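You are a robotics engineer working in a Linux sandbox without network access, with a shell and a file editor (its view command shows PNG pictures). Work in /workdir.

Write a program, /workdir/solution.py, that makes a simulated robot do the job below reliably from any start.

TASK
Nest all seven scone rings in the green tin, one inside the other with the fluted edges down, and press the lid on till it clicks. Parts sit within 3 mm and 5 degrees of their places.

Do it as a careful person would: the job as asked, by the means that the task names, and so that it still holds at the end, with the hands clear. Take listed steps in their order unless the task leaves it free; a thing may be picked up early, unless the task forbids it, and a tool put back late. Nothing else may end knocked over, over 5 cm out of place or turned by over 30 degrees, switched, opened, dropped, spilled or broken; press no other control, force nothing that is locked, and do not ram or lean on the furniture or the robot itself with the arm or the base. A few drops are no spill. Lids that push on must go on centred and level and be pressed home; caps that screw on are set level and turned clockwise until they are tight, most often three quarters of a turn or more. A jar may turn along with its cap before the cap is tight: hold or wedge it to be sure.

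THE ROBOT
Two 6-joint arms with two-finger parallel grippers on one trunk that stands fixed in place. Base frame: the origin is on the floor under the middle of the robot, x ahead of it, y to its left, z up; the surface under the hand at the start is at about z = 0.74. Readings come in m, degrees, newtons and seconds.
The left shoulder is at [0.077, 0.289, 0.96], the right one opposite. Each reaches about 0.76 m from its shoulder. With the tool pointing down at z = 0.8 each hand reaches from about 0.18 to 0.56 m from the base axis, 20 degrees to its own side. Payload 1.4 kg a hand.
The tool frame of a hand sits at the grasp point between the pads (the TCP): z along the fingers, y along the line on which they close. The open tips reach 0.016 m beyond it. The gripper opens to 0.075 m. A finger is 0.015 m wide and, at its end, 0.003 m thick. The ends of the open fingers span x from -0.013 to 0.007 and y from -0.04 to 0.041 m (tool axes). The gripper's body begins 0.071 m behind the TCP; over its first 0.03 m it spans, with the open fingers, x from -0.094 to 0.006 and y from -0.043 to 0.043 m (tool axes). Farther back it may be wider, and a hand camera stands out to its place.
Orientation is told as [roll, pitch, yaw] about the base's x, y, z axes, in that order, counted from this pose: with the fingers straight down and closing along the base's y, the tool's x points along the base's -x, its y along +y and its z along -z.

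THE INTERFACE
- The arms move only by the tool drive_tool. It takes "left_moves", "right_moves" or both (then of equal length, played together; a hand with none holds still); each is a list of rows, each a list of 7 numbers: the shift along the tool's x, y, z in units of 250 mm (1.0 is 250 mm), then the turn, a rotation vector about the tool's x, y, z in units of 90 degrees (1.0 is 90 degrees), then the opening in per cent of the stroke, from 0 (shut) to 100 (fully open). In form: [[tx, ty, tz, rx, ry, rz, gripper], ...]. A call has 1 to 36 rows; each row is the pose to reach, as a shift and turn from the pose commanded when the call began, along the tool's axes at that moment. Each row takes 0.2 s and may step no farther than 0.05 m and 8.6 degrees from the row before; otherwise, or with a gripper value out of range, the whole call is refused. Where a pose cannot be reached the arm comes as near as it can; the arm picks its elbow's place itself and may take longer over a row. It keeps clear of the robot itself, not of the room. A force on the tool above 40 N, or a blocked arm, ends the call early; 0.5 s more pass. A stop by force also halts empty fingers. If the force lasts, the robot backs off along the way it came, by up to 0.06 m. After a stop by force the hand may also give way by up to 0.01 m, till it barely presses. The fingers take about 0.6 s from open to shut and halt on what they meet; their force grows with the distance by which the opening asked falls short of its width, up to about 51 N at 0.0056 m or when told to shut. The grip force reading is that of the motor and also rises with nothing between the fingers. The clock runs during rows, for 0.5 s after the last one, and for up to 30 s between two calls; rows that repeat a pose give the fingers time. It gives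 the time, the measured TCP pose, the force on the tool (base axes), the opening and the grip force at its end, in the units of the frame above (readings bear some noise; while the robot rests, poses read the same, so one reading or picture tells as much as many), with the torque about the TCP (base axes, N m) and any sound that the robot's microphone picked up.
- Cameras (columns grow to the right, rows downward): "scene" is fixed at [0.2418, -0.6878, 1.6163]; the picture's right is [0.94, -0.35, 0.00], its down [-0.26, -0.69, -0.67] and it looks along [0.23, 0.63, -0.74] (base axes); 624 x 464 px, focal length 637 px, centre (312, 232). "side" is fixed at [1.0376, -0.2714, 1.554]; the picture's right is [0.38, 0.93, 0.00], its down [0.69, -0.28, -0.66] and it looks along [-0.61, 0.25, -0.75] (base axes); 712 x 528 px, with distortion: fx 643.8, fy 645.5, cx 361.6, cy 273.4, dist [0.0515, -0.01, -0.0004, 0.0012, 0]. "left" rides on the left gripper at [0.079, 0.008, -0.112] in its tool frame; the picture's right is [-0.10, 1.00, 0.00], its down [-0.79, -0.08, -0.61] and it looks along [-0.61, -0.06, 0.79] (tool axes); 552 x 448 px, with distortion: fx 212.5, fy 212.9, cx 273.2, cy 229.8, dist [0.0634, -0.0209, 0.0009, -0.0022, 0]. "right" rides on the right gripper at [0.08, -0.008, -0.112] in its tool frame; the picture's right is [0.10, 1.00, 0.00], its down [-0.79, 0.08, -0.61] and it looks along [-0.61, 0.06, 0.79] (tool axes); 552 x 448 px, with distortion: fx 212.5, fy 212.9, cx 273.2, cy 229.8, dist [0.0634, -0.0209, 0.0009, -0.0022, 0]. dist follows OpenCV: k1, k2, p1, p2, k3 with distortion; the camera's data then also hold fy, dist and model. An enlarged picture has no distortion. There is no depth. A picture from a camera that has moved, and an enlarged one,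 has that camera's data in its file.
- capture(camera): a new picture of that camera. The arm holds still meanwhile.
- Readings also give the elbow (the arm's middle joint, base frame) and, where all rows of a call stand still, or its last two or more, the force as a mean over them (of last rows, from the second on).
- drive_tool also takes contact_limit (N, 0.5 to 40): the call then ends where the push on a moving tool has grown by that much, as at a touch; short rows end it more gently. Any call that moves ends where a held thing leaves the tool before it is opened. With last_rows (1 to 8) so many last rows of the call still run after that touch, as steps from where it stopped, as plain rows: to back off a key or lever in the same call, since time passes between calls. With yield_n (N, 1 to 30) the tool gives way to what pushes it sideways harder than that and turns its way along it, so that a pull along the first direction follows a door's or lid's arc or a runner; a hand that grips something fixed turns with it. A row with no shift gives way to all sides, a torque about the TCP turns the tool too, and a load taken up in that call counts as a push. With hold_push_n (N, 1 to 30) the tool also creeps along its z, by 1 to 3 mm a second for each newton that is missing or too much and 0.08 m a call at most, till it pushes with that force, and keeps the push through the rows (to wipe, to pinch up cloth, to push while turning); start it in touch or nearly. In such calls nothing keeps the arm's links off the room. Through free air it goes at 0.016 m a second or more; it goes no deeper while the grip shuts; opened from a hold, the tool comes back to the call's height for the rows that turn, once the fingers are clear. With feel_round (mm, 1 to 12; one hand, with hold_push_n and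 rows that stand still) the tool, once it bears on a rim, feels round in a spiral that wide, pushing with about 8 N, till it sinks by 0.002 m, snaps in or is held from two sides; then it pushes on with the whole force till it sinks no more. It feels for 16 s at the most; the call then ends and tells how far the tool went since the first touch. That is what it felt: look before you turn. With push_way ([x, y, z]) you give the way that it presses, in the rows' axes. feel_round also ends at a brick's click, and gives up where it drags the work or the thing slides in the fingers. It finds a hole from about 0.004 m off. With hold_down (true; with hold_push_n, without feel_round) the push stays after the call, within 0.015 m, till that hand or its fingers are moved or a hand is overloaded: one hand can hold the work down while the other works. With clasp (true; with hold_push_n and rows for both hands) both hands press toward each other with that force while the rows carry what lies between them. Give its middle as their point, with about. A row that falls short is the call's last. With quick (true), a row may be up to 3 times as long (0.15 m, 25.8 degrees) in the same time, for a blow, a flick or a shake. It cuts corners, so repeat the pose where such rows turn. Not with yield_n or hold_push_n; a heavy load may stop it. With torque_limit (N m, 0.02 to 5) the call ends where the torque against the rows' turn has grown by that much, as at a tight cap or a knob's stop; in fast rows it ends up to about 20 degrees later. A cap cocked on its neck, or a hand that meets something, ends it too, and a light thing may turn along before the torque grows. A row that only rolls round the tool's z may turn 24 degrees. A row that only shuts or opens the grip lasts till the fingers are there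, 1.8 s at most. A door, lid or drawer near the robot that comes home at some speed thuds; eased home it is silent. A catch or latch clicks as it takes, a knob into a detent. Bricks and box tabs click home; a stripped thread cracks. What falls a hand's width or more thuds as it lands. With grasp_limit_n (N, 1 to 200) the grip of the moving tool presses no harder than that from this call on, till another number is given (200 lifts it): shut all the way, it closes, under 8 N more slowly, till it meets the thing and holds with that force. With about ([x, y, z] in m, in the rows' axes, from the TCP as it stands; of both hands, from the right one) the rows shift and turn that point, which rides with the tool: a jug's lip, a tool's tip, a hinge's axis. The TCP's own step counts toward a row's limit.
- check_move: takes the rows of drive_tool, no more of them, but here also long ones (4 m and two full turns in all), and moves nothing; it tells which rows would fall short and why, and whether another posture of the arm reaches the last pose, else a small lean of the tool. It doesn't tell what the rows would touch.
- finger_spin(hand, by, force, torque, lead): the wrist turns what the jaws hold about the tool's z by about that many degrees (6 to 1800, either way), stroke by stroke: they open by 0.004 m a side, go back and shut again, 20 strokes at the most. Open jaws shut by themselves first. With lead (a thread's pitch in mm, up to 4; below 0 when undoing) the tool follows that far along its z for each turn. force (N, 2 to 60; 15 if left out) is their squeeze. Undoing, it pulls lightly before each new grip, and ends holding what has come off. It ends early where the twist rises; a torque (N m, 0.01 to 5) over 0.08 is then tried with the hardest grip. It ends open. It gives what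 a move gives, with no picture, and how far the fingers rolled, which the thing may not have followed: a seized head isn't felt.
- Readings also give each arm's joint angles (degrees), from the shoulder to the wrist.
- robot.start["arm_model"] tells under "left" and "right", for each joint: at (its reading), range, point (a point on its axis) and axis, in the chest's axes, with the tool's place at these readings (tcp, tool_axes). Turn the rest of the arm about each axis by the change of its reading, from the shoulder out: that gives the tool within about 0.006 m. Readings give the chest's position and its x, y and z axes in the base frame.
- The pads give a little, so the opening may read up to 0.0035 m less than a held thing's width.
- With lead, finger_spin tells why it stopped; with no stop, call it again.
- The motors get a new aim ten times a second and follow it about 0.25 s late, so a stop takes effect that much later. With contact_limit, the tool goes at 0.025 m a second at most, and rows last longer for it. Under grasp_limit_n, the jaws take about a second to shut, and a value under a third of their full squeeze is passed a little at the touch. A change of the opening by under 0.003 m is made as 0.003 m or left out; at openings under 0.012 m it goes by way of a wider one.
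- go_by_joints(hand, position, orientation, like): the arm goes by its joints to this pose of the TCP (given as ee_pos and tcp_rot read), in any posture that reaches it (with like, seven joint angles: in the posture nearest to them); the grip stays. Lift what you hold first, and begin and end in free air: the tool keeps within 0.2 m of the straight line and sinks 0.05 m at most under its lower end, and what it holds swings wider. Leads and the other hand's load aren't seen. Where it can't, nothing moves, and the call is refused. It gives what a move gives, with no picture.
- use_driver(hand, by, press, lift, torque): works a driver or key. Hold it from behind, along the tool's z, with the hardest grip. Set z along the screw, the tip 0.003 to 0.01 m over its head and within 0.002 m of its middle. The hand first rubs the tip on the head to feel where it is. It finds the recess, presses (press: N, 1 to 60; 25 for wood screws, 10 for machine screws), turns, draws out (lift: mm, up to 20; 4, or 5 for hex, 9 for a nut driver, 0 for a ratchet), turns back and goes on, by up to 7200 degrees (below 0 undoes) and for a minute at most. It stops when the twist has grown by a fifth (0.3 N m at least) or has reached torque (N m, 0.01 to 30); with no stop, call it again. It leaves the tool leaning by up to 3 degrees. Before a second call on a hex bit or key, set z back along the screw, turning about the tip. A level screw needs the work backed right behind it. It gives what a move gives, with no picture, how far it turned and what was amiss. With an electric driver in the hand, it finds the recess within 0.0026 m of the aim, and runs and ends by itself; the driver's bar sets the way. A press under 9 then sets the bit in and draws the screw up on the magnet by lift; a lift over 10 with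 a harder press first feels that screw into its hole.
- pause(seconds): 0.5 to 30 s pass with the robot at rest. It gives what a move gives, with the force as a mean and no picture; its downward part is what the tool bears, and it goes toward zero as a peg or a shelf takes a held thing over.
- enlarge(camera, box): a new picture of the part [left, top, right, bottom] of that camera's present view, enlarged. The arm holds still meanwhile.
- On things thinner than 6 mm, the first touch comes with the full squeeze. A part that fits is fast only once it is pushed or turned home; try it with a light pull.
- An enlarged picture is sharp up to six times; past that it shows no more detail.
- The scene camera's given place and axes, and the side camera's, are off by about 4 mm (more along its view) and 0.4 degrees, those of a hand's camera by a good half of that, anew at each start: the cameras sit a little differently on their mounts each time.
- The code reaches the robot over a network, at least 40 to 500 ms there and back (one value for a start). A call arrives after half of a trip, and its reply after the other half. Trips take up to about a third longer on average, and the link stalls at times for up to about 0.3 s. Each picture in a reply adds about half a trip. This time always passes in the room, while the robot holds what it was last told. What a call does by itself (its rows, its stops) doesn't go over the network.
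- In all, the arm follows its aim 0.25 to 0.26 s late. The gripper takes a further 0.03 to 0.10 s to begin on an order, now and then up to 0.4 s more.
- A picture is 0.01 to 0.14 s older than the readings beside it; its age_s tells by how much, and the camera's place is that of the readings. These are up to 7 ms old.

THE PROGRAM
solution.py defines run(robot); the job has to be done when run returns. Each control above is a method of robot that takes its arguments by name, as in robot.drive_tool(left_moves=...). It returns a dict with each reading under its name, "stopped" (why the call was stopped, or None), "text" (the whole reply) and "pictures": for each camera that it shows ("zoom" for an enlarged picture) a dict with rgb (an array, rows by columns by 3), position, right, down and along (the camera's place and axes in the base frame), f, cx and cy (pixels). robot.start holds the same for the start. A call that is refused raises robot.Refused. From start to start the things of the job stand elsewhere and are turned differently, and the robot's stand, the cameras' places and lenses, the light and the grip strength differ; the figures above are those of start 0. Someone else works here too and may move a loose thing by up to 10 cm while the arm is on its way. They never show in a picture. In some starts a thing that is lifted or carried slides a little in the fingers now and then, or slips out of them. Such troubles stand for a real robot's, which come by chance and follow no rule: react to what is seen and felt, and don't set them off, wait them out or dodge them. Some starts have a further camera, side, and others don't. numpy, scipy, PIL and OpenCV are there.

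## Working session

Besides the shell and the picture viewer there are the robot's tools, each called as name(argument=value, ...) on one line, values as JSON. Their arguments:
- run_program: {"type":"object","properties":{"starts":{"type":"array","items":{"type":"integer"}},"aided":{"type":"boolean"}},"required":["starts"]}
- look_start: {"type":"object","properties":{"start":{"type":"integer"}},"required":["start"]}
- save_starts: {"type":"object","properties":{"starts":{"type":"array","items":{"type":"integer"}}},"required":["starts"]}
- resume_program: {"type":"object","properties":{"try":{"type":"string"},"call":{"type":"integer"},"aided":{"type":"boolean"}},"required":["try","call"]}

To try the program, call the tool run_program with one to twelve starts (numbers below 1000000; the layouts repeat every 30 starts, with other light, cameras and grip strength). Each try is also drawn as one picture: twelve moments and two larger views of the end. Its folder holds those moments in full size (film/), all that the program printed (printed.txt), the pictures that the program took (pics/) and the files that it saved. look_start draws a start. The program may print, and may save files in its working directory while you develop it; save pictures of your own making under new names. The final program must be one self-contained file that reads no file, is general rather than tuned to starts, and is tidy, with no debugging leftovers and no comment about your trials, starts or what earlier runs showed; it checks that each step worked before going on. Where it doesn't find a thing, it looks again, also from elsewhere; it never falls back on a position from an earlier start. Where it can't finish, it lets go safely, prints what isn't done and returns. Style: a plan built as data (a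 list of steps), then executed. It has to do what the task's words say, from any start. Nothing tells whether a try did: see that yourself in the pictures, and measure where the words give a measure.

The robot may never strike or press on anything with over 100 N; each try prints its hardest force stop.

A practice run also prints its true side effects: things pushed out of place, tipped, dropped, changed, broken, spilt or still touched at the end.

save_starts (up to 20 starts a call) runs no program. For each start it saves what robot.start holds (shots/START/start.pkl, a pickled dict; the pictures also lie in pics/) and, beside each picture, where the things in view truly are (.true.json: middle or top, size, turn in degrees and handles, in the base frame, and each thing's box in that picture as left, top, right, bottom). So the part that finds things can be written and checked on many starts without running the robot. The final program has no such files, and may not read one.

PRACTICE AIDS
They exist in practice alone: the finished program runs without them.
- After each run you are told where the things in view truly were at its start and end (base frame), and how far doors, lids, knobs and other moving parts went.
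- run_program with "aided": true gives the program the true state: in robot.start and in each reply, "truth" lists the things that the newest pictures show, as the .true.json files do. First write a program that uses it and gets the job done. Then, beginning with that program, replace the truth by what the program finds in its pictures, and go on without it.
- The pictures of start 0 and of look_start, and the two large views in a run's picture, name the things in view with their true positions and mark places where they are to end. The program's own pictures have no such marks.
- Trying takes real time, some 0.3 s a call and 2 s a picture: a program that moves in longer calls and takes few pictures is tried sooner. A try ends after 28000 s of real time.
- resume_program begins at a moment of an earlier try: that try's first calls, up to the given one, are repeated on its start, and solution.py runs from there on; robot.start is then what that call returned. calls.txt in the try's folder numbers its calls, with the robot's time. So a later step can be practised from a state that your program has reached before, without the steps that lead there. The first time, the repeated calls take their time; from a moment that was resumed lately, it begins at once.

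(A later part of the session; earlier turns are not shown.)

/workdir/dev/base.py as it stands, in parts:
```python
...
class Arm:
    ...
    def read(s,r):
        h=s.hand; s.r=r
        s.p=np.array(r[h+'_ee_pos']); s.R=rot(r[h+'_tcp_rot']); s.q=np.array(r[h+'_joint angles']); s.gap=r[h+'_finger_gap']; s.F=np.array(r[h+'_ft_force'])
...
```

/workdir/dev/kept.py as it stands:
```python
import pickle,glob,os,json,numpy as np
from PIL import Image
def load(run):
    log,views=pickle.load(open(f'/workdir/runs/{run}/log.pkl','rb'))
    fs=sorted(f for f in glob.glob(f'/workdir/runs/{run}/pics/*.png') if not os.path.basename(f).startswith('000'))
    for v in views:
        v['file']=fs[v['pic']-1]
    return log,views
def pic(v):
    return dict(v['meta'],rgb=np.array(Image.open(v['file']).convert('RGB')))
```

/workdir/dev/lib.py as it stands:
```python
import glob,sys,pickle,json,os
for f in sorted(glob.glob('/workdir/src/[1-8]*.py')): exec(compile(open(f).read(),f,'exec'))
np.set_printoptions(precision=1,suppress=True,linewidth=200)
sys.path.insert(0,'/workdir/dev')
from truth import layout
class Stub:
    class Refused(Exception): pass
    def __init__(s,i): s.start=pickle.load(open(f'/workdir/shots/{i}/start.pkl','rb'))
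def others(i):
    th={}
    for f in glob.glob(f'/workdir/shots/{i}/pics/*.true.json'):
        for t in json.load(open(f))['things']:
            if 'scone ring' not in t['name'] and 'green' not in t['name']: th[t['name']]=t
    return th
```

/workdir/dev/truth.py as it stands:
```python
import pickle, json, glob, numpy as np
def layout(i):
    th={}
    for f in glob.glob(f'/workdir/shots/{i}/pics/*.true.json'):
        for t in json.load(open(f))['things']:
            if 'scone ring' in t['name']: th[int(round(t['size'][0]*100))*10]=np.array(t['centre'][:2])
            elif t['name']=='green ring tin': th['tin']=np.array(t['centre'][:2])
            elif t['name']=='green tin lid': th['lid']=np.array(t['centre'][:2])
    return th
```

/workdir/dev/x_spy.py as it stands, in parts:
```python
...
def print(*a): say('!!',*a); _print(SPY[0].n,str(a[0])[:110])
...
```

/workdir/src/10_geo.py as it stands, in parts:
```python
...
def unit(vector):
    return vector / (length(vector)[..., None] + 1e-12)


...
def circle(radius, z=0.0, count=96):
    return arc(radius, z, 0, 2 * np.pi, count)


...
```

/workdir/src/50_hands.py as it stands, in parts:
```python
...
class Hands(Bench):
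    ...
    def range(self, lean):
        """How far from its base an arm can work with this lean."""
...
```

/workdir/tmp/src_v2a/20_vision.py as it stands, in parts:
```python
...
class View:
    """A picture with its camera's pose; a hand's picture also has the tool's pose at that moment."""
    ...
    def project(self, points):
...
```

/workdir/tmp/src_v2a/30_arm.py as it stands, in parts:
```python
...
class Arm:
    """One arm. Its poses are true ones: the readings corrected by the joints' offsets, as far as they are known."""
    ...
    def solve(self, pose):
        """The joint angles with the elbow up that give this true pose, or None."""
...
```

run_program(starts=[72,94,68,93,96,80,88,79], aided=true)

```text
start 72: the program ran to its end; ended at 597 s after 496 calls; force stops 0; side effects: none; picture: runs/025_start72/film.png
truly, at the start (base frame, m): green ring tin middle [0.432, 0.346, 0.76], turned 36.0 degrees; fluted scone ring middle [0.489, 0.055, 0.756], turned -13.0 degrees; fluted scone ring middle [0.203, 0.425, 0.756], turned 168.0 degrees; fluted scone ring middle [0.576, 0.045, 0.756], turned 70.0 degrees; fluted scone ring middle [0.239, 0.239, 0.756], turned -166.0 degrees; fluted scone ring middle [0.486, 0.219, 0.756], turned -28.0 degrees; fluted scone ring middle [0.342, 0.168, 0.756], turned -146.0 degrees; fluted scone ring middle [0.664, 0.153, 0.756], turned -167.0 degrees; green tin lid middle [0.316, 0.49, 0.757], turned -107.0 degrees; leaflet middle [0.63, 0.452, 0.873], turned -43.0 degrees
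truly, at the end (base frame, m): green ring tin middle [0.432, 0.349, 0.76], turned 36.0 degrees; fluted scone ring middle [0.489, 0.055, 0.756], turned -13.0 degrees; fluted scone ring middle [0.203, 0.425, 0.756], turned 168.0 degrees; fluted scone ring middle [0.432, 0.349, 0.76], turned 103.0 degrees; fluted scone ring middle [0.43, 0.35, 0.76], turned -119.0 degrees; fluted scone ring middle [0.432, 0.349, 0.76], turned -15.0 degrees; fluted scone ring middle [0.431, 0.35, 0.76], turned -116.0 degrees; fluted scone ring middle [0.432, 0.349, 0.76], turned -148.0 degrees; green tin lid middle [0.316, 0.49, 0.757], turned -107.0 degrees; leaflet middle [0.63, 0.452, 0.873], turned -43.0 degrees
225 Could not nest the 70 mm ring: the 70 mm ring is no longer where it was.
465 Could not nest the 40 mm ring: the 40 mm ring is no longer where it was.
471 Could not nest the 40 mm ring: the 40 mm ring is no longer where it was.
477 Could not nest the 40 mm ring: the 40 mm ring is no longer where it was.
483 Could not nest the 40 mm ring: the 40 mm ring is no longer where it was.
489 Could not nest the 40 mm ring: the 40 mm ring is no longer where it was.
495 Could not nest the 40 mm ring: the 40 mm ring is no longer where it was.
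496 Not done: nest the 40 mm ring; centre the 40 mm ring; nest the 30 mm ring; centre the 30 mm ring; press the li

start 94: the program ran to its end; ended at 466 s after 399 calls; force stops 0; side effects: none; picture: runs/025_start94/film.png
truly, at the start (base frame, m): green ring tin middle [0.73, 0.188, 0.76], turned -153.0 degrees; fluted scone ring middle [0.318, 0.161, 0.756], turned 145.0 degrees; fluted scone ring middle [0.505, 0.45, 0.756], turned 55.0 degrees; fluted scone ring middle [0.564, 0.232, 0.756], turned 49.0 degrees; fluted scone ring middle [0.231, 0.33, 0.756], turned 50.0 degrees; fluted scone ring middle [0.381, 0.278, 0.756], turned 132.0 degrees; fluted scone ring middle [0.388, 0.463, 0.756], turned -151.0 degrees; fluted scone ring middle [0.553, 0.056, 0.756], turned -114.0 degrees; green tin lid middle [0.294, 0.557, 0.757], turned -148.0 degrees; leaflet middle [0.684, 0.495, 0.873], turned -45.0 degrees
truly, at the end (base frame, m): green ring tin middle [0.471, 0.17, 0.76], turned -160.0 degrees; fluted scone ring middle [0.318, 0.161, 0.756], turned 145.0 degrees; fluted scone ring middle [0.505, 0.45, 0.756], turned 55.0 degrees; fluted scone ring middle [0.564, 0.232, 0.756], turned 49.0 degrees; fluted scone ring middle [0.231, 0.33, 0.756], turned 50.0 degrees; fluted scone ring middle [0.472, 0.169, 0.76], turned 117.0 degrees; fluted scone ring middle [0.472, 0.17, 0.76], turned 163.0 degrees; fluted scone ring middle [0.47, 0.17, 0.76], turned -105.0 degrees; green tin lid middle [0.294, 0.557, 0.757], turned -148.0 degrees
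145 Could not nest the 90 mm ring: something is in the left hand's way.
342 Could not nest the 60 mm ring: the 60 mm ring is no longer where it was.
353 Could not nest the 60 mm ring: the 60 mm ring is no longer where it was.
364 Could not nest the 60 mm ring: the 60 mm ring is no longer where it was.
375 Could not nest the 60 mm ring: the 60 mm ring is no longer where it was.
386 Could not nest the 60 mm ring: the 60 mm ring is no longer where it was.
397 Could not nest the 60 mm ring: the 60 mm ring is no longer where it was.
399 Not done: nest the 60 mm ring; centre the 60 mm ring; nest the 50 mm ring; centre the 50 mm ring; nest the 40

start 68: the program ran to its end; ended at 247 s after 178 calls; force stops 0; side effects: none; picture: runs/025_start68/film.png
truly, at the start (base frame, m): green ring tin middle [0.592, 0.326, 0.76], turned -145.0 degrees; fluted scone ring middle [0.387, 0.265, 0.756], turned -157.0 degrees; fluted scone ring middle [0.469, 0.463, 0.756], turned 75.0 degrees; fluted scone ring middle [0.538, 0.12, 0.756], turned 99.0 degrees; fluted scone ring middle [0.274, 0.268, 0.756], turned -150.0 degrees; fluted scone ring middle [0.621, 0.196, 0.756], turned 50.0 degrees; fluted scone ring middle [0.396, 0.582, 0.756], turned 155.0 degrees; fluted scone ring middle [0.752, 0.112, 0.756], turned 45.0 degrees; green tin lid middle [0.292, 0.468, 0.757], turned 161.0 degrees
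truly, at the end (base frame, m): green ring tin middle [0.5, 0.296, 0.76], turned -150.0 degrees; fluted scone ring middle [0.387, 0.265, 0.756], turned -157.0 degrees; fluted scone ring middle [0.469, 0.463, 0.756], turned 75.0 degrees; fluted scone ring middle [0.538, 0.12, 0.756], turned 99.0 degrees; fluted scone ring middle [0.274, 0.268, 0.756], turned -150.0 degrees; fluted scone ring middle [0.621, 0.196, 0.756], turned 50.0 degrees; fluted scone ring middle [0.396, 0.582, 0.756], turned 155.0 degrees; fluted scone ring middle [0.757, 0.11, 0.756], turned 45.0 degrees; green tin lid middle [0.292, 0.468, 0.757], turned 161.0 degrees
101 Could not nest the 90 mm ring: something is in the left hand's way.
116 Could not nest the 90 mm ring: something is in the left hand's way.
131 Could not nest the 90 mm ring: something is in the left hand's way.
146 Could not nest the 90 mm ring: something is in the left hand's way.
161 Could not nest the 90 mm ring: something is in the left hand's way.
176 Could not nest the 90 mm ring: something is in the left hand's way.
178 Not done: nest the 90 mm ring; centre the 90 mm ring; nest the 80 mm ring; centre the 80 mm ring; nest the 70

start 93: the program ran to its end; ended at 705 s after 621 calls; force stops 0; side effects: none; picture: runs/025_start93/film.png
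truly, at the start (base frame, m): green ring tin middle [0.463, -0.109, 0.76], turned -158.0 degrees; fluted scone ring middle [0.344, -0.244, 0.756], turned 14.0 degrees; fluted scone ring middle [0.383, 0.044, 0.756], turned -3.0 degrees; fluted scone ring middle [0.244, -0.193, 0.756], turned -87.0 degrees; fluted scone ring middle [0.3, 0.042, 0.756], turned 40.0 degrees; fluted scone ring middle [0.596, -0.168, 0.756], turned 139.0 degrees; fluted scone ring middle [0.575, 0.15, 0.756], turned -73.0 degrees; fluted scone ring middle [0.527, -0.302, 0.756], turned -89.0 degrees; green tin lid middle [0.577, 0.311, 0.757], turned -161.0 degrees; black pivot nut middle [0.421, -0.682, 0.797], turned -90.0 degrees; spare oven door middle [0.497, -0.573, 0.78], turned -90.0 degrees; brass keeper nut middle [0.389, -0.732, 0.8], turned -90.0 degrees; latch keeper middle [0.421, -0.732, 0.784], turned -90.0 degrees; brass keeper nut middle [0.453, -0.732, 0.8], turned -90.0 degrees; new latch middle [0.421, -0.738, 0.799], turned -90.0 degrees
truly, at the end (base frame, m): green ring tin middle [0.464, -0.112, 0.76], turned -158.0 degrees; fluted scone ring middle [0.463, -0.113, 0.76], turned 24.0 degrees; fluted scone ring middle [0.464, -0.113, 0.76], turned -27.0 degrees; fluted scone ring middle [0.463, -0.114, 0.76], turned -93.0 degrees; fluted scone ring middle [0.465, -0.113, 0.76], turned 9.0 degrees; fluted scone ring middle [0.464, -0.113, 0.76], turned 150.0 degrees; fluted scone ring middle [0.465, -0.113, 0.76], turned -127.0 degrees; fluted scone ring middle [0.464, -0.113, 0.76], turned -63.0 degrees; green tin lid middle [0.464, -0.112, 0.788], turned 143.0 degrees; spare oven door middle [0.497, -0.573, 0.78], turned -90.0 degrees; black pivot nut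 middle [0.421, -0.682, 0.797], turned -90.0 degrees; brass keeper nut middle [0.389, -0.732, 0.8], turned -90.0 degrees; latch keeper middle [0.421, -0.732, 0.784], turned -90.0 degrees; brass keeper nut middle [0.453, -0.732, 0.8], turned -90.0 degrees; new latch middle [0.421, -0.738, 0.799], turned -90.0 degrees
621 All seven rings are nested in the tin and the lid has clicked on.

start 96: the program ran to its end; ended at 715 s after 686 calls; force stops 0; side effects: none; picture: runs/025_start96/film.png
truly, at the start (base frame, m): green ring tin middle [0.298, 0.147, 0.76], turned -92.0 degrees; fluted scone ring middle [0.422, 0.209, 0.756], turned -135.0 degrees; fluted scone ring middle [0.298, 0.467, 0.756], turned 118.0 degrees; fluted scone ring middle [0.482, 0.096, 0.756], turned 40.0 degrees; fluted scone ring middle [0.537, 0.247, 0.756], turned -148.0 degrees; fluted scone ring middle [0.433, 0.337, 0.756], turned 133.0 degrees; fluted scone ring middle [0.468, 0.457, 0.756], turned -35.0 degrees; fluted scone ring middle [0.685, 0.2, 0.756], turned -47.0 degrees; green tin lid middle [0.295, 0.627, 0.757], turned 130.0 degrees; leaflet middle [0.675, 0.5, 0.873], turned -46.0 degrees
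truly, at the end (base frame, m): green ring tin middle [0.294, 0.148, 0.76], turned -91.0 degrees; fluted scone ring middle [0.293, 0.148, 0.76], turned -155.0 degrees; fluted scone ring middle [0.293, 0.149, 0.76], turned 44.0 degrees; fluted scone ring middle [0.293, 0.147, 0.76], turned 32.0 degrees; fluted scone ring middle [0.293, 0.148, 0.76], turned -171.0 degrees; fluted scone ring middle [0.294, 0.147, 0.76], turned 93.0 degrees; fluted scone ring middle [0.293, 0.149, 0.76], turned -95.0 degrees; fluted scone ring middle [0.294, 0.148, 0.76], turned -73.0 degrees; green tin lid middle [0.294, 0.148, 0.788], turned 39.0 degrees
323 Could not nest the 60 mm ring: the 60 mm ring is no longer where it was.
633 Could not press the lid on: the left arm stopped short (stopped in row 6 (left hand): the held thing left the 
686 All seven rings are nested in the tin and the lid has clicked on.

start 80: the program ran to its end; ended at 433 s after 275 calls; force stops 0; side effects: none; picture: runs/025_start80/film.png
truly, at the start (base frame, m): green ring tin middle [0.293, 0.062, 0.76], turned -110.0 degrees; fluted scone ring middle [0.617, 0.048, 0.756], turned -111.0 degrees; fluted scone ring middle [0.425, 0.203, 0.756], turned -5.0 degrees; fluted scone ring middle [0.439, 0.049, 0.756], turned -127.0 degrees; fluted scone ring middle [0.326, 0.196, 0.756], turned -52.0 degrees; fluted scone ring middle [0.499, -0.051, 0.756], turned 148.0 degrees; fluted scone ring middle [0.571, 0.138, 0.756], turned 170.0 degrees; fluted scone ring middle [0.471, -0.174, 0.756], turned -87.0 degrees; green tin lid middle [0.662, 0.273, 0.757], turned 159.0 degrees; spare oven door middle [0.497, -0.573, 0.78], turned -90.0 degrees; black pivot nut middle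 [0.421, -0.682, 0.797], turned -90.0 degrees; brass keeper nut middle [0.389, -0.732, 0.8], turned -90.0 degrees; latch keeper middle [0.421, -0.732, 0.784], turned -90.0 degrees; brass keeper nut middle [0.453, -0.732, 0.8], turned -90.0 degrees; new latch middle [0.421, -0.738, 0.799], turned -90.0 degrees
truly, at the end (base frame, m): green ring tin middle [0.292, 0.063, 0.76], turned -110.0 degrees; fluted scone ring middle [0.617, 0.048, 0.756], turned -111.0 degrees; fluted scone ring middle [0.425, 0.203, 0.756], turned -5.0 degrees; fluted scone ring middle [0.439, 0.049, 0.756], turned -127.0 degrees; fluted scone ring middle [0.326, 0.196, 0.756], turned -52.0 degrees; fluted scone ring middle [0.499, -0.051, 0.756], turned 148.0 degrees; fluted scone ring middle [0.571, 0.138, 0.756], turned 170.0 degrees; fluted scone ring middle [0.469, -0.172, 0.756], turned -86.0 degrees; green tin lid middle [0.662, 0.273, 0.757], turned 159.0 degrees; black pivot nut middle [0.421, -0.682, 0.797], turned -90.0 degrees; spare oven door middle [0.497, -0.573, 0.78], turned -90.0 degrees; brass keeper nut middle [0.389, -0.732, 0.8], turned -90.0 degrees; latch keeper middle [0.421, -0.732, 0.784], turned -90.0 degrees; brass keeper nut middle [0.453, -0.732, 0.8], turned -90.0 degrees; new latch middle [0.421, -0.738, 0.799], turned -90.0 degrees
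123 Could not nest the 90 mm ring: the fingers missed the 90 mm ring.
143 Could not nest the 90 mm ring: the fingers missed the 90 mm ring.
181 Could not nest the 90 mm ring: something is in the right hand's way.
207 Could not nest the 90 mm ring: the fingers missed the 90 mm ring.
227 Could not nest the 90 mm ring: the fingers missed the 90 mm ring.
265 Could not nest the 90 mm ring: something is in the right hand's way.
275 Not done: nest the 90 mm ring; centre the 90 mm ring; nest the 80 mm ring; centre the 80 mm ring; nest the 70

start 88: the program ran to its end; ended at 1007 s after 957 calls; force stops 0; side effects: none; picture: runs/025_start88/film.png
truly, at the start (base frame, m): green ring tin middle [0.316, 0.404, 0.76], turned 24.0 degrees; fluted scone ring middle [0.321, 0.184, 0.756], turned -87.0 degrees; fluted scone ring middle [0.41, 0.307, 0.756], turned -89.0 degrees; fluted scone ring middle [0.534, -0.027, 0.756], turned 32.0 degrees; fluted scone ring middle [0.426, 0.468, 0.756], turned 33.0 degrees; fluted scone ring middle [0.485, 0.363, 0.756], turned -130.0 degrees; fluted scone ring middle [0.472, 0.101, 0.756], turned 19.0 degrees; fluted scone ring middle [0.581, 0.22, 0.756], turned 136.0 degrees; green tin lid middle [0.29, 0.652, 0.757], turned -52.0 degrees; leaflet middle [0.65, 0.473, 0.873], turned -45.0 degrees
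truly, at the end (base frame, m): green ring tin middle [0.313, 0.402, 0.76], turned 25.0 degrees; fluted scone ring middle [0.313, 0.401, 0.76], turned -37.0 degrees; fluted scone ring middle [0.315, 0.402, 0.76], turned -69.0 degrees; fluted scone ring middle [0.314, 0.401, 0.76], turned 94.0 degrees; fluted scone ring middle [0.314, 0.402, 0.76], turned 30.0 degrees; fluted scone ring middle [0.313, 0.401, 0.76], turned -122.0 degrees; fluted scone ring middle [0.313, 0.402, 0.76], turned 66.0 degrees; fluted scone ring middle [0.314, 0.402, 0.76], turned 166.0 degrees; green tin lid middle [0.313, 0.402, 0.788], turned -87.0 degrees; leaflet middle [0.65, 0.473, 0.873], turned -45.0 degrees
103 Could not nest the 90 mm ring: something is in the left hand's way.
149 Could not nest the 90 mm ring: something is in the left hand's way.
205 Could not nest the 90 mm ring: something is in the left hand's way.
398 Could not nest the 70 mm ring: the left arm stopped short (stopped in row 8 (left hand): the held thing left t
804 Could not nest the 30 mm ring: the left hand does not settle where it should.
957 All seven rings are nested in the tin and the lid has clicked on.

start 79: the program ran to its end; ended at 834 s after 684 calls; force stops 0; side effects: none; picture: runs/025_start79/film.png
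truly, at the start (base frame, m): green ring tin middle [0.367, -0.121, 0.76], turned -168.0 degrees; fluted scone ring middle [0.371, 0.012, 0.756], turned 105.0 degrees; fluted scone ring middle [0.479, -0.061, 0.756], turned 4.0 degrees; fluted scone ring middle [0.371, -0.241, 0.756], turned -134.0 degrees; fluted scone ring middle [0.592, 0.047, 0.756], turned -48.0 degrees; fluted scone ring middle [0.575, -0.193, 0.756], turned -156.0 degrees; fluted scone ring middle [0.457, 0.108, 0.756], turned 117.0 degrees; fluted scone ring middle [0.65, -0.347, 0.756], turned 100.0 degrees; green tin lid middle [0.61, 0.292, 0.757], turned 95.0 degrees
truly, at the end (base frame, m): green ring tin middle [0.367, -0.124, 0.76], turned -168.0 degrees; fluted scone ring middle [0.367, -0.123, 0.76], turned 91.0 degrees; fluted scone ring middle [0.367, -0.123, 0.76], turned 2.0 degrees; fluted scone ring middle [0.367, -0.123, 0.76], turned -117.0 degrees; fluted scone ring middle [0.367, -0.123, 0.76], turned -69.0 degrees; fluted scone ring middle [0.366, -0.125, 0.76], turned -139.0 degrees; fluted scone ring middle [0.368, -0.124, 0.76], turned 89.0 degrees; fluted scone ring middle [0.367, -0.123, 0.76], turned 130.0 degrees; green tin lid middle [0.367, -0.124, 0.788], turned 49.0 degrees; spare oven door middle [0.497, -0.623, 0.78], turned -90.0 degrees; black pivot nut middle [0.421, -0.732, 0.797], turned -90.0 degrees; brass keeper nut middle [0.389, -0.782, 0.8], turned -90.0 degrees
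124 Could not nest the 90 mm ring: something is in the right hand's way.
684 All seven rings are nested in the tin and the lid has clicked on.
```

```bash
cd /workdir; grep -h "NUDGED\|^... seated" runs/025_start{93,96,88,79,72,94}/trace.txt | awk '{ if ($2=="seated") print $1,$2,$3,$4,$(NF-3),$(NF-2),$(NF-1),$NF; else print }' | sed 's/  */ /g' | paste -sd'|' | fold -w 3000; cat tmp/slip.py
```

```text
110 seated 90 True 90:[-0.9 2. ]/[-1. 2.]|142 NUDGED 90 [-0.1 -0.3] [0. 0.]|200 seated 80 True 0.] 80:[1.3 0.4]/[2. 0.]|240 seated 70 True 1.6 -0.9]/[ 2. -1.]|263 NUDGED 70 [ 0.2 -0.6] [1. 0.]|307 seated 60 True 0.] 60:[-1.6 -2.3]/[-1. -2.]|330 NUDGED 60 [ 1.1 -0.1] [2. 0.]|384 seated 50 True 0.] 50:[3. 0.5]/[3. 1.]|401 NUDGED 50 [-0.1 -0.2] [0. 0.]|455 seated 40 True 0.5 -3.2]/[ 1. -4.]|476 NUDGED 40 [ 0.6 -0. ] [1. 0.]|512 seated 30 True 1.8 -2.8]/[ 2. -3.]|531 NUDGED 30 [-2.4 -0.9] [-2. -1.]|551 NUDGED 30 [-1. -0.3] [0. 0.]|141 seated 90 True 90:[-2.1 -1. ]/[-2. -1.]|167 NUDGED 90 [-0. -0.4] [0. 0.]|218 seated 80 True 0.] 80:[-1.2 -2.2]/[-1. -2.]|245 NUDGED 80 [-0.2 0.3] [0. 1.]|301 seated 70 True 70:[-2.6 0. ]/[-2. 0.]|320 NUDGED 70 [-0.8 -0.9] [0. 0.]|325 seated 60 False 1.] 70:[-0.8 -0.9]/[0. 0.]|377 seated 60 True 60:[-0.1 -2.4]/[ 0. -2.]|398 NUDGED 60 [-0.8 -0. ] [-1. 0.]|443 seated 50 True 0.] 50:[-3.8 -0.6]/[-4. 0.]|466 NUDGED 50 [-1.1 -0.8] [-1. 0.]|517 seated 40 True 0.] 40:[-3.7 0.6]/[-3. 1.]|540 NUDGED 40 [-2.2 0. ] [-2. 0.]|568 NUDGED 40 [-1.2 0.4] [-1. 1.]|619 seated 30 True 2.] 30:[-0.8 0.1]/[-1. 0.]|114 seated 90 False 114 seated 90 False|160 seated 90 False 160 seated 90 False|216 seated 90 False 216 seated 90 False|273 seated 90 True 0.5 -2.2]/[ 1. -3.]|299 NUDGED 90 [0.2 0.2] [1. 0.]|364 seated 80 True 0.] 80:[2. 0.5]/[2. 0.]|385 NUDGED 80 [-0.5 0.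 ] [0. 0.]|402 seated 70 False 80:[-0.5 0. ]/[0. 0.]|442 seated 70 True 0.] 70:[-2.5 0.7]/[-2. 0.]|471 NUDGED 70 [-0. -0.] [ 0. -1.]|522 seated 60 True -1.] 60:[-2.5 -3.1]/[-2. -4.]|541 NUDGED 60 [ 0.3 -0.6] [ 1. -1.]|630 seated 50 True 2.4 -0.9]/[ 3. -1.]|651 NUDGED 50 [ 0.2 -0.7] [ 1. -1.]|708 seated 40 True 3.4 -0.5]/[ 4. -1.]|741 NUDGED 40 [ 0.7 -0.7] [ 1. -1.]|815 seated 30 False 0.7 -0.7]/[ 2. -1.]|882 seated 30 True 4.7 -0.6]/[ 5. -1.]|899 NUDGED 30 [-1.2 -0.8] [-1. -1.]|135 seated 90 False 135 seated 90 False|181 seated 90 True True 90:[1.3 1.3]/[2. 1.]|199 NUDGED 90 [0.7 0.4] [1. 0.]|259 seated 80 True 1.] 80:[2.2 1.1]/[2. 1.]|279 NUDGED 80 [0.7 0.2] [1. 0.]|321 seated 70 True 1.5 -1.9]/[ 2. -2.]|345 NUDGED 70 [-0.9 -0.6] [-1. -1.]|416 seated 60 True -1.] 60:[-2.6 -1.2]/[-2. -1.]|434 NUDGED 60 [0.2 0.7] [0. 1.]|470 seated 50 True 1.] 50:[-2.2 1.1]/[-2. 1.]|494 NUDGED 50 [0.1 1.4] [0. 1.]|546 seated 40 True 1.] 40:[-1.7 0.9]/[-1. 1.]|576 NUDGED 40 [0. 0.7] [0. 1.]|615 seated 30 True 1.] 30:[-0.1 1.2]/[0. 1.]|135 seated 90 True True 90:[2.1 0.5]/[2. 1.]|153 NUDGED 90 [0.7 0.4] [0. 1.]|198 seated 80 True 0.] 80:[1. 1.5]/[1. 1.]|222 NUDGED 80 [-0.4 0.5] [0. 0.]|227 seated 70 False 0.] 80:[-0.4 0.5]/[0. 0.]|285 seated 70 True 1.] 70:[-0.7 3.2]/[-1. 3.]|311 NUDGED 70 [-0.1 0.6] [0. 0.]|353 seated 60 True 0.] 60:[0.2 2.8]/[0. 3.]|375 NUDGED 60 [-0.9 0.4] [-1. 0.]|434 seated 50 True 1.] 50:[-0.5 1.9]/[-1. 2.]|462 NUDGED 50 [0. 0.3] [0. 0.]|467 seated 40 False 1.] 50:[0. 0.3]/[0. 0.]|473 seated 40 False 1.] 50:[0. 0.3]/[0. 0.]|479 seated 40 False 1.] 50:[0. 0.3]/[0. 0.]|485 seated 4
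0 False 1.] 50:[0. 0.3]/[0. 0.]|491 seated 40 False 1.] 50:[0. 0.3]/[0. 0.]|156 seated 90 False 156 seated 90 False|196 seated 90 True True 90:[1.2 1.9]/[1. 2.]|225 NUDGED 90 [-0.6 0.4] [-1. 0.]|264 seated 80 True 0.] 80:[-0.8 2.5]/[-1. 2.]|289 NUDGED 80 [ 0.6 -0. ] [1. 0.]|334 seated 70 True -1. ]/[ 1. -1.]|345 seated 60 False -1. ]/[ 1. -1.]|356 seated 60 False -1. ]/[ 1. -1.]|367 seated 60 False -1. ]/[ 1. -1.]|378 seated 60 False -1. ]/[ 1. -1.]|389 seated 60 False -1. ]/[ 1. -1.]
import sys; sys.path.insert(0,'dev')
from lib import *
run=sys.argv[1]; a,b=int(sys.argv[2]),int(sys.argv[3])
log,views=pickle.load(open(f'runs/{run}/log.pkl','rb'))
for n,k,kw,r in log:
    if a<=n<=b:
        if k=='drive_tool':
            h=list(kw)[0].split('_')[0]
            print(n,h,'t %.1f'%r['clock'],len(kw[h+'_moves']),np.array(r[h+'_ee_pos'])*1000,np.array(r[h+'_tcp_rot']),'F',np.array(r[h+'_ft_force']),'gap %.1f'%(r[h+'_finger_gap']*1000),r.get('heard'),r['stopped'])
        else:
            print(n,k,[(t['name'][-10:],np.round(np.array(t['centre'])*1000).tolist(),t.get('tilt')) for t in r.get('truth',[]) if len(sys.argv)>4 and abs(max(t['size'][:2])*1000-int(sys.argv[4]))<4])
```

```bash
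cd /workdir && sed -n '/^45[5-9]\|^46[0-9]\|^47[01]/p' runs/025_start72/trace.txt | cut -c1-170; sed -n '/^33[5-9]\|^34[0-9]\|^35[0-3]/p' runs/025_start94/trace.txt | cut -c1-170; python dev/show.py tmp/a.png 2 500 025_start72:464,465 025_start94:341,342
```

```text
455   sight view_tin tin sup 0.53 d [ 0.3 -1.1  2.3] z 2.3 tilt [ 0.8 -0.6] vs true [ 4.9 -2.5]
455   tin sup 0.51 90(0.77) 80(0.78) 70(0.77) 60(0.78) 50(0.57)
455   nudged 50 True 90:[0.7 0.1]/[0. 0.] 80:[-0.7  0.9]/[-1.  1.] 70:[-0.   0.6]/[0. 0.] 60:[-1.4  1.2]/[-2.  1.] 50:[-0.8  1.9]/[-1.  2.]
457   sight view_tin tin sup 0.52 d [ 0.3 -1.4  2.2] z 2.2 tilt [ 0.8 -0.5] vs true [ 5.  -2.8]
457   tin sup 0.51 90(0.77) 80(0.78) 70(0.77) 60(0.78) 50(0.61)
457   nudged 50 True 90:[0.7 0.1]/[0. 0.] 80:[-0.7  0.9]/[-1.  1.] 70:[-0.   0.5]/[0. 0.] 60:[-1.4  1.1]/[-2.  1.] 50:[-0.8  2. ]/[-1.  2.]
459   sight view_tin tin sup 0.52 d [ 0.2 -1.7  2.3] z 2.3 tilt [ 0.8 -0.5] vs true [ 4.9 -3.1]
459   tin sup 0.51 90(0.77) 80(0.79) 70(0.77) 60(0.78) 50(0.59)
459   nudged 50 True 90:[0.7 0.1]/[0. 0.] 80:[-0.7  0.9]/[-1.  1.] 70:[-0.   0.5]/[0. 0.] 60:[-1.4  1.1]/[-2.  1.] 50:[0.1 0.5]/[0. 0.]
462   sight view_tin tin sup 0.52 d [-0.8 -0.1  2.2] z 2.2 tilt [ 0.9 -0.5] vs true [ 3.9 -1.5]
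462   tin sup 0.51 90(0.74) 80(0.74) 70(0.73) 60(0.75) 50(0.48)
462   nudged 50 True 90:[0.8 0.2]/[0. 0.] 80:[-0.7  0.9]/[-1.  1.] 70:[0.1 0.6]/[0. 0.] 60:[-1.3  1.2]/[-2.  1.] 50:[0.  0.3]/[0. 0.]
462 NUDGED 50 [0.  0.3] [0. 0.]
465   sight follow 40 sup 0.10 d [ 17.   31.5 -13.2] z -13.2 tilt [-0.  0.] vs true [12.2 32.2]
465 !! Could not nest the 40 mm ring: the 40 mm ring is no longer where it was.
467   sight view_tin tin sup 0.50 d [-0.6 -1.2  1.9] z 1.9 tilt [ 1.  -0.5] vs true [ 4.  -2.6]
467   tin sup 0.50 90(0.73) 80(0.74) 70(0.72) 60(0.73) 50(0.45) 40(0.03)
467 seated 40 False 90:[0.8 0.2]/[0. 0.] 80:[-0.7  0.9]/[-1.  1.] 70:[0.1 0.6]/[0. 0.] 60:[-1.3  1.2]/[-2.  1.] 50:[0.  0.3]/[0. 0.]
469   sight glance 40 sup 0.62 d [ 6.3 -7.3  2.7] z 2.7 tilt [-0.2  0.2] vs true [ 1.5 -6.6]
469   learn left [-0.3 -1.7  1.4 -2.4 -0.8  1.5]
471   sight follow 40 sup 0.06 d [-26.9  13.2   5.7] z 5.7 tilt [-0. -0.] vs true [-26.6   6.6]
471 !! Could not nest the 40 mm ring: the 40 mm ring is no longer where it was.
338   sight follow 60 sup 0.55 d [-0.5 -1.8  2.3] z 2.3 tilt [-0.3  0. ] vs true [-8.5  3.4]
340   sight follow 60 sup 0.58 d [-1.3 -0.5  0.3] z 1.9 tilt [-0.1  0.2] vs true [-9.2  2.4]
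342   sight follow 60 sup 0.34 d [-1.8  1.8  1.3] z 2.5 tilt [ 0.1 -0.8] vs true [-10.2   3.7]
342 !! Could not nest the 60 mm ring: the 60 mm ring is no longer where it was.
345   sight view_tin tin sup 0.53 d [ 0.7 -2.8 -2.6] z -2.6 tilt [-0.5  0.4] vs true [-7.7 -0.5]
345   tin sup 0.53 90(0.76) 80(0.76) 70(0.56) 60(0.19)
345 seated 60 False 90:[-0.7  0.2]/[-1.  0.] 80:[ 0.6 -0.2]/[1. 0.] 70:[ 1.1 -1. ]/[ 1. -1.]
347   sight glance 60 sup 0.68 d [0.1 2.9 0.5] z 0.5 tilt [-0.1  0.4] vs true [-8.3  4.8]
347   learn left [-0.2  0.9 -0.5  2.4  0.8  2.1]
349   sight follow 60 sup 0.56 d [-0.6 -1.1  2.2] z 2.2 tilt [-0.3  0.1] vs true [-8.9  2.9]
351   sight follow 60 sup 0.56 d [-1.1 -0.1  0.5] z 2.1 tilt [-0.3  0.1] vs true [-9.4  2.3]
353   sight follow 60 sup 0.38 d [-0.6  0.3  0.2] z 1.6 tilt [ 0.1 -0.3] vs true [-9.3  2.1]
353 !! Could not nest the 60 mm ring: the 60 mm ring is no longer where it was.
```

View /workdir/tmp/a.png

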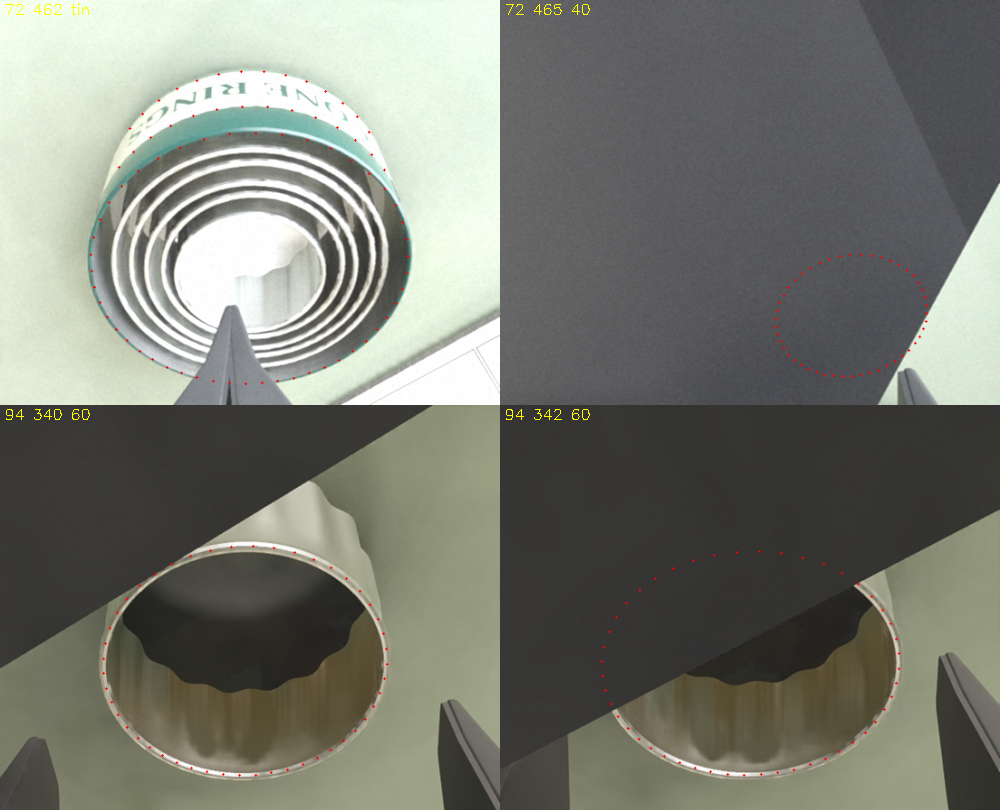

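```bash
cd /workdir && cat dev/kept.py && python - <<'E'
exec(open('dev/lib.py').read())
from kept import *
np.set_printoptions(precision=3)
for run,calls in (('025_start72',(465,469,471)),('025_start94',(338,340,342,347))):
    log,views=load(run)
    for c in calls:
        v=[v for v in views if v['call']<=c][-1]; print(run,c,'cam',v['pose'][:3,3],'tool',v['tool'][:3,3])
# edge lines in 94: 340 and 342
log,views=load('025_start94'); planes=[]
for c,(a,b) in ((340,((0,668-405),(432,0))),(342,((0,775-405),(500,509-405)))):
    v=[v for v in views if v['call']<=c][-1]; m=v['meta']; s=552/500
    r=[v['pose'][:3,:3]@np.array([(p[0]*s-m['cx'])/m['f'],(p[1]*s-m['cy'])/m['f'],1]) for p in (a,b)]
    n=unit(np.cross(*r)); planes.append((n,n@v['pose'][:3,3])); print(n)
A=np.array([p[0] for p in planes]); d=unit(np.cross(*A)); print('dir',d,'pt',np.linalg.solve(np.vstack([A,[0,1,0]]),[planes[0][1],planes[1][1],.33]))
E
python - <<'E'
import cv2,numpy as np
a=cv2.imread('/workdir/start0/pics/000_side.png'); print(a.shape)
E
```

```text
import pickle,glob,os,json,numpy as np
from PIL import Image
def load(run):
    log,views=pickle.load(open(f'/workdir/runs/{run}/log.pkl','rb'))
    fs=sorted(f for f in glob.glob(f'/workdir/runs/{run}/pics/*.png') if not os.path.basename(f).startswith('000'))
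    for v in views:
        v['file']=fs[v['pic']-1]
    return log,views
def pic(v):
    return dict(v['meta'],rgb=np.array(Image.open(v['file']).convert('RGB')))
025_start72 465 cam [0.1   0.394 0.924] tool [0.196 0.425 0.833]
025_start72 469 cam [0.173 0.415 1.038] tool [0.238 0.462 0.928]
025_start72 471 cam [0.102 0.393 0.924] tool [0.2   0.419 0.832]
025_start94 338 cam [0.134 0.39  0.929] tool [0.219 0.339 0.837]
025_start94 340 cam [0.134 0.387 0.904] tool [0.217 0.334 0.812]
025_start94 342 cam [0.134 0.387 0.888] tool [0.217 0.334 0.795]
025_start94 347 cam [0.218 0.339 1.037] tool [0.295 0.347 0.927]
[ 0.908 -0.024  0.418]
[ 0.82  -0.011  0.572]
dir [-0.051 -0.997  0.053] pt [0.152 0.33  0.86 ]
(528, 712, 3)
```

View /workdir/start0/pics/000_side.png

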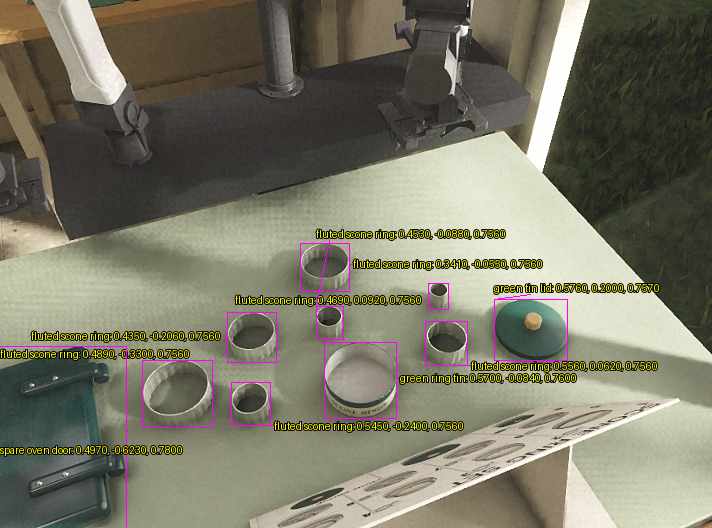

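```bash
cd /workdir && python - <<'E'
exec(open('dev/lib.py').read())
np.set_printoptions(precision=3)
ims=[]
for i in (0,12,4):
    st=Stub(i).start
    print(i,st['chest position'],[Arm(Stub(i),n).points[0] for n in('left','right')],list(st['pictures']))
    for cam in ('side','scene'):
        if cam not in st['pictures']: continue
        V=View(st['pictures'][cam]); im=V.picture['rgb'][...,::-1].copy(); im=np.clip(im*1.6,0,255).astype(np.uint8)
        for x,y,z in itertools.product((0.155,-0.06),(-.42,.42),(0.86,0.80)):
            cv2.circle(im,tuple(V.project(np.array([[x,y,z]]))[0].round().astype(int).tolist()),3,(0,0,255) if z>.85 else (0,255,255),-1)
        if len(ims)<4: ims.append(cv2.resize(im,(620,460)))
cv2.imwrite('tmp/a.png',np.vstack([np.hstack(ims[:2]),np.hstack(ims[2:4])]))
for i in range(30):
    L=layout(i); print(i,[(k,(np.array(v['centre'] if isinstance(v,dict) else v)[:2]*1000).round().tolist()) for k,v in L.items() if np.array(v['centre'] if isinstance(v,dict) else v)[0]<.29],end='; ')
E
```

```text
0 [0.0001, 0.0001, 0.9601] [array([0.06 , 0.3  , 0.919]), array([ 0.06 , -0.3  ,  0.919])] ['scene', 'right', 'left', 'side']
12 [0.0, -0.0, 0.9598] [array([0.06 , 0.3  , 0.919]), array([ 0.06 , -0.3  ,  0.919])] ['scene', 'right', 'left', 'side']
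4 [0.0001, -0.0002, 0.9601] [array([0.06 , 0.3  , 0.919]), array([ 0.06 , -0.3  ,  0.919])] ['scene', 'right', 'left', 'side']
0 []; 1 []; 2 [(40, [240.0, -94.0])]; 3 [(50, [244.0, -193.0])]; 4 [(60, [231.0, 330.0])]; 5 []; 6 []; 7 [(60, [266.0, 5.0])]; 8 [(60, [274.0, 268.0])]; 9 [(70, [245.0, -66.0])]; 10 []; 11 []; 12 [(40, [203.0, 425.0]), (60, [239.0, 239.0])]; 13 []; 14 []; 15 []; 16 []; 17 []; 18 [(30, [283.0, 62.0])]; 19 []; 20 []; 21 []; 22 []; 23 []; 24 []; 25 []; 26 [(50, [253.0, -127.0])]; 27 []; 28 []; 29 []; 
```

View /workdir/tmp/a.png

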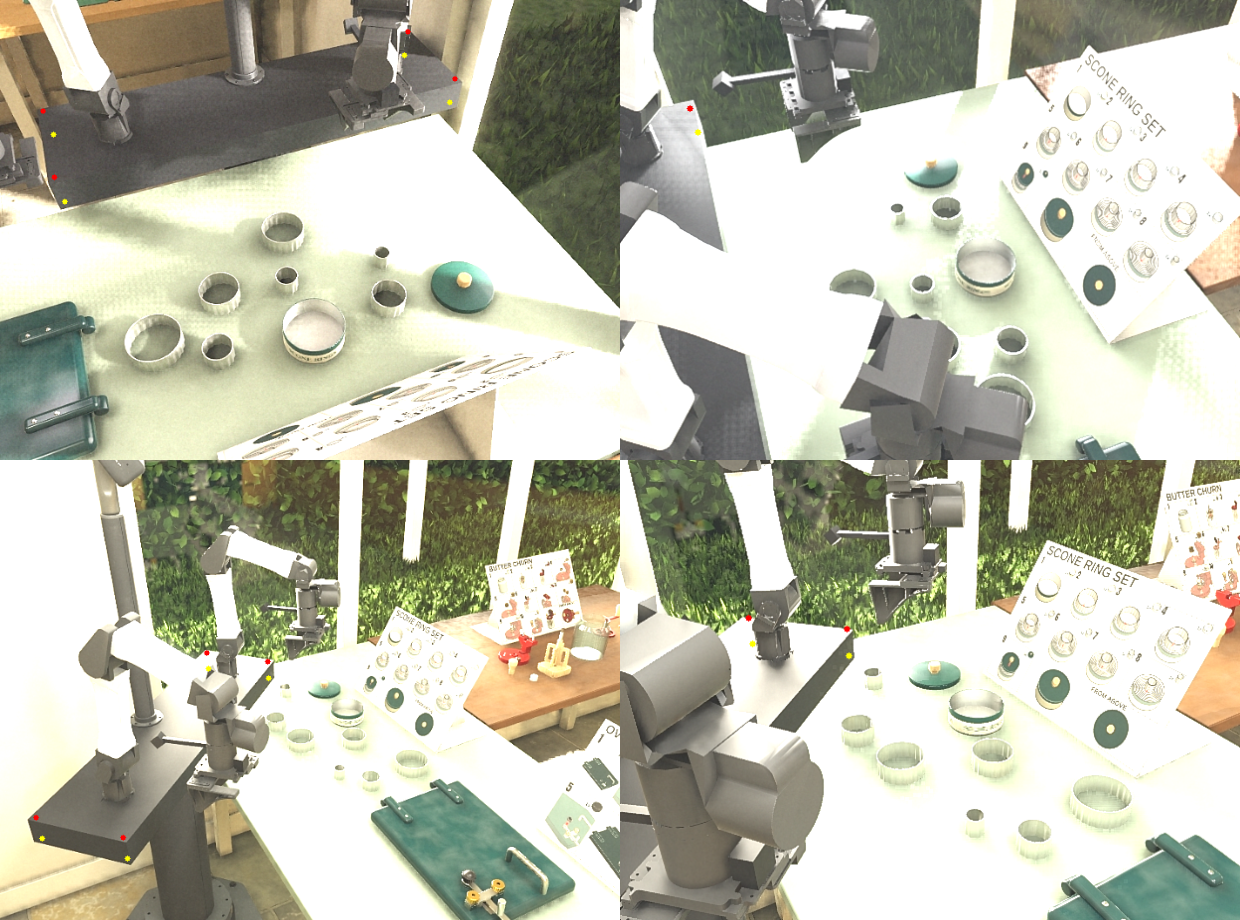

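```bash
cd /workdir && for a in "80 104 123" "79 112 124" "88 92 103"; do set -- $a; echo "== $1"; awk -v a=$2 -v b=$3 '$1>=a&&$1<=b' runs/025_start$1/trace.txt | grep -v learn | cut -c1-150; python tmp/slip.py 025_start$1 $2 $3 | grep -v enlarge; done
```

```text
== 80
109   sight glance 40 sup 0.65 d [-2.8  0.4  0.9] z 0.9 tilt [-0.2 -0.3] vs true [2.2 1.9]
111   sight glance lid sup 0.48 d [-2.5  6.9 -0.9] z -0.9 tilt [-0.6 -0.3] vs true [3.5 8.9]
114   sight follow 90 sup 0.69 d [-1.7 -3.1 -1.1] z -1.1 tilt [-0.2 -0.1] vs true [ 1.9 -4.9]
116   sight follow 90 sup 0.69 d [-0.2 -2.1  0.4] z -1.2 tilt [-0.3 -0. ] vs true [ 1.9 -6.9]
118   sight follow 90 sup 0.68 d [-0.4  0.   0.4] z -1.5 tilt [-0.3 -0. ] vs true [ 1.8 -6.7]
120   sight follow 90 sup 0.65 d [-0.2  0.4  0.6] z -1.5 tilt [-0.4 -0. ] vs true [ 1.8 -6.2]
122   sight follow 90 sup 0.65 d [-0.6  0.5  0.5] z -1.5 tilt [-0.4  0. ] vs true [ 1.4 -5.6]
123 !! Could not nest the 90 mm ring: the fingers missed the 90 mm ring.
108 left t 161.0 6 [360.3 220.2 933. ] [  1.5 -12.8 -16.9] F [-2.   0.4 -0.8] gap 75.0 None None
110 left t 164.3 8 [560.3 272.5 937.6] [  1.7 -18.9  -5.1] F [-15.4   0.6  -4.4] gap 75.0 None None
112 left t 168.0 10 [260.4 299.7 960.2] [ 1.1 -1.1 -2.8] F [ 1.8 -0.4  0.8] gap 75.0 None None
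113 right t 171.2 11 [ 482.2 -214.1  835.3] [  1.6 -12.9  16.4] F [-0.8  0.   1.1] gap 16.3 None None
115 right t 174.0 6 [ 479.2 -216.8  810.3] [  1.5 -12.7  16.2] F [-0.1  0.3  0.9] gap 16.3 None None
117 right t 176.7 5 [ 478.9 -218.3  794.5] [  1.7 -12.6  16.1] F [ 0.6 -0.5  1.3] gap 16.3 None None
119 right t 179.2 4 [ 479.1 -218.3  783.6] [  1.5 -12.5  16.1] F [0.  0.2 1.7] gap 16.3 None None
121 right t 181.4 3 [ 479.1 -217.8  782.2] [  1.5 -12.8  16.2] F [-0.5 -1.   0.3] gap 16.3 None None
123 right t 183.8 2 [ 479.2 -217.7  782.2] [  1.5 -12.8  16.2] F [-0.4  0.2  1.3] gap 0.0 None None
== 79
112   sight view_tin tin sup 0.48 d [ 1.7 -5.6  2.2] z 2.2 tilt [-0.8  0. ] vs true [-0.9 -5.9]
112     cross left tin 0.56 held 0.38 by [ 0.6  0.3 -0.6] err [-0.5  0.7 -0.5]
114   tin sup 0.39 z 1.2 mid [-0.4 -0.2 53. ] err [-1.   0.4  0. ] tilt [-0.2 -0.5] 1 F [0.6 0.6 0.6]
115     cross left tin 0.55 held 0.38 by [ 0.1  0.  -0.1] err [-0.9  0.4 -0.1]
117   tin sup 0.44 z 0.6 mid [-1.5 -2.6 44.7] err [-0.7  0.4 -0.3] tilt [-0.   0.2] 0 F [0.2 0.  1.5]
118     cross left tin 0.56 held 0.43 by [ 0.2  0.1 -0.2] err [-0.4  0.5 -0.5]
120   tin sup 0.43 z 0.6 mid [-1.3 -2.5 40. ] err [ 0.4  0.1 -0. ] tilt [-0. -0.] 0 F [-0.1 -0.1  4.7]
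121     cross left tin 0.55 held 0.46 by [-0.1 -0.1  0.1] err [0.3 0.1 0.1]
123   tin sup 0.43 z 0.4 mid [-1.6 -2.5 40.3] err [0.3 0.1 0.3] tilt [-0.  -0.1] 0 F [0.  0.1 4.9]
124     cross left tin 0.55 held 0.45 by [ 0.1  0.1 -0.1] err [0.4 0.1 0.2]
124 !! Could not nest the 90 mm ring: something is in the right hand's way.
113 right t 162.4 4 [ 384.2 -158.3  836. ] [  1.5 -12.9  30.9] F [0.6 0.6 0.6] gap 0.3 None None
116 right t 164.8 4 [ 383.9 -160.   827.6] [  0.7 -12.5  31. ] F [0.2 0.  1.5] gap 0.3 None None
119 right t 167.2 4 [ 383.7 -159.8  822.7] [  0.9 -12.4  31. ] F [-0.1 -0.1  4.7] gap 0.3 None None
122 right t 169.4 3 [ 383.7 -159.7  822.7] [  0.9 -12.4  31. ] F [0.  0.1 4.9] gap 0.3 None None
== 88
 93   tin sup 0.59 z -0.2 mid [ 0.   2.  43.8] err [-0.7  0.2  0.8] tilt [0.3 0. ] 0 F [ 2.1  0.3 -0.6]
 94     cross right tin 0.47 held 0.57 by [ 0.4 -0.2 -0.4] err [-0.3  0.   0.4]
 96   tin sup 0.59 z -0.2 mid [ 0.2  2.1 43.7] err [-0.5  0.3 -0.3] tilt [ 0.3 -0. ] 0 F [ 1.2  0.1 -0.1]
 97     cross right tin 0.46 held 0.57 by [ 0.4 -0.2 -0.3] err [-0.1  0.1 -0.6]
 99   tin sup 0.59 z -0.7 mid [ 1.1  3.  40.3] err [0.  0.3 0.3] tilt [0.2 0.2] 0 F [-1.5 -1.2  6.6]
100     cross right tin 0.45 held 0.58 by [ 0.3 -0.2 -0.3] err [ 0.3  0.2 -0. ]
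102   tin sup 0.59 z -0.7 mid [ 1.2  3.2 40.3] err [0.1 0.5 0.3] tilt [0.2 0.2] 1 F [-3.1 -1.6  7.1]
103     cross right tin 0.45 held 0.58 by [ 0.2 -0.1 -0.2] err [0.3 0.4 0.1]
103 !! Could not nest the 90 mm ring: something is in the left hand's way.
92 left t 118.1 3 [294.7 449.3 825.9] [ -0.1 -15.   24.6] F [ 2.1  0.3 -0.6] gap 0.3 None None
95 left t 119.8 3 [294.6 449.6 826. ] [ -0.1 -15.   24.6] F [ 1.2  0.1 -0.1] gap 0.3 None None
98 left t 121.8 4 [294.8 450.3 822. ] [ -0.3 -15.1  24.8] F [-1.5 -1.2  6.6] gap 0.3 None None
101 left t 123.5 3 [294.8 450.5 822. ] [ -0.3 -15.1  24.8] F [-3.1 -1.6  7.1] gap 0.3 None None
```

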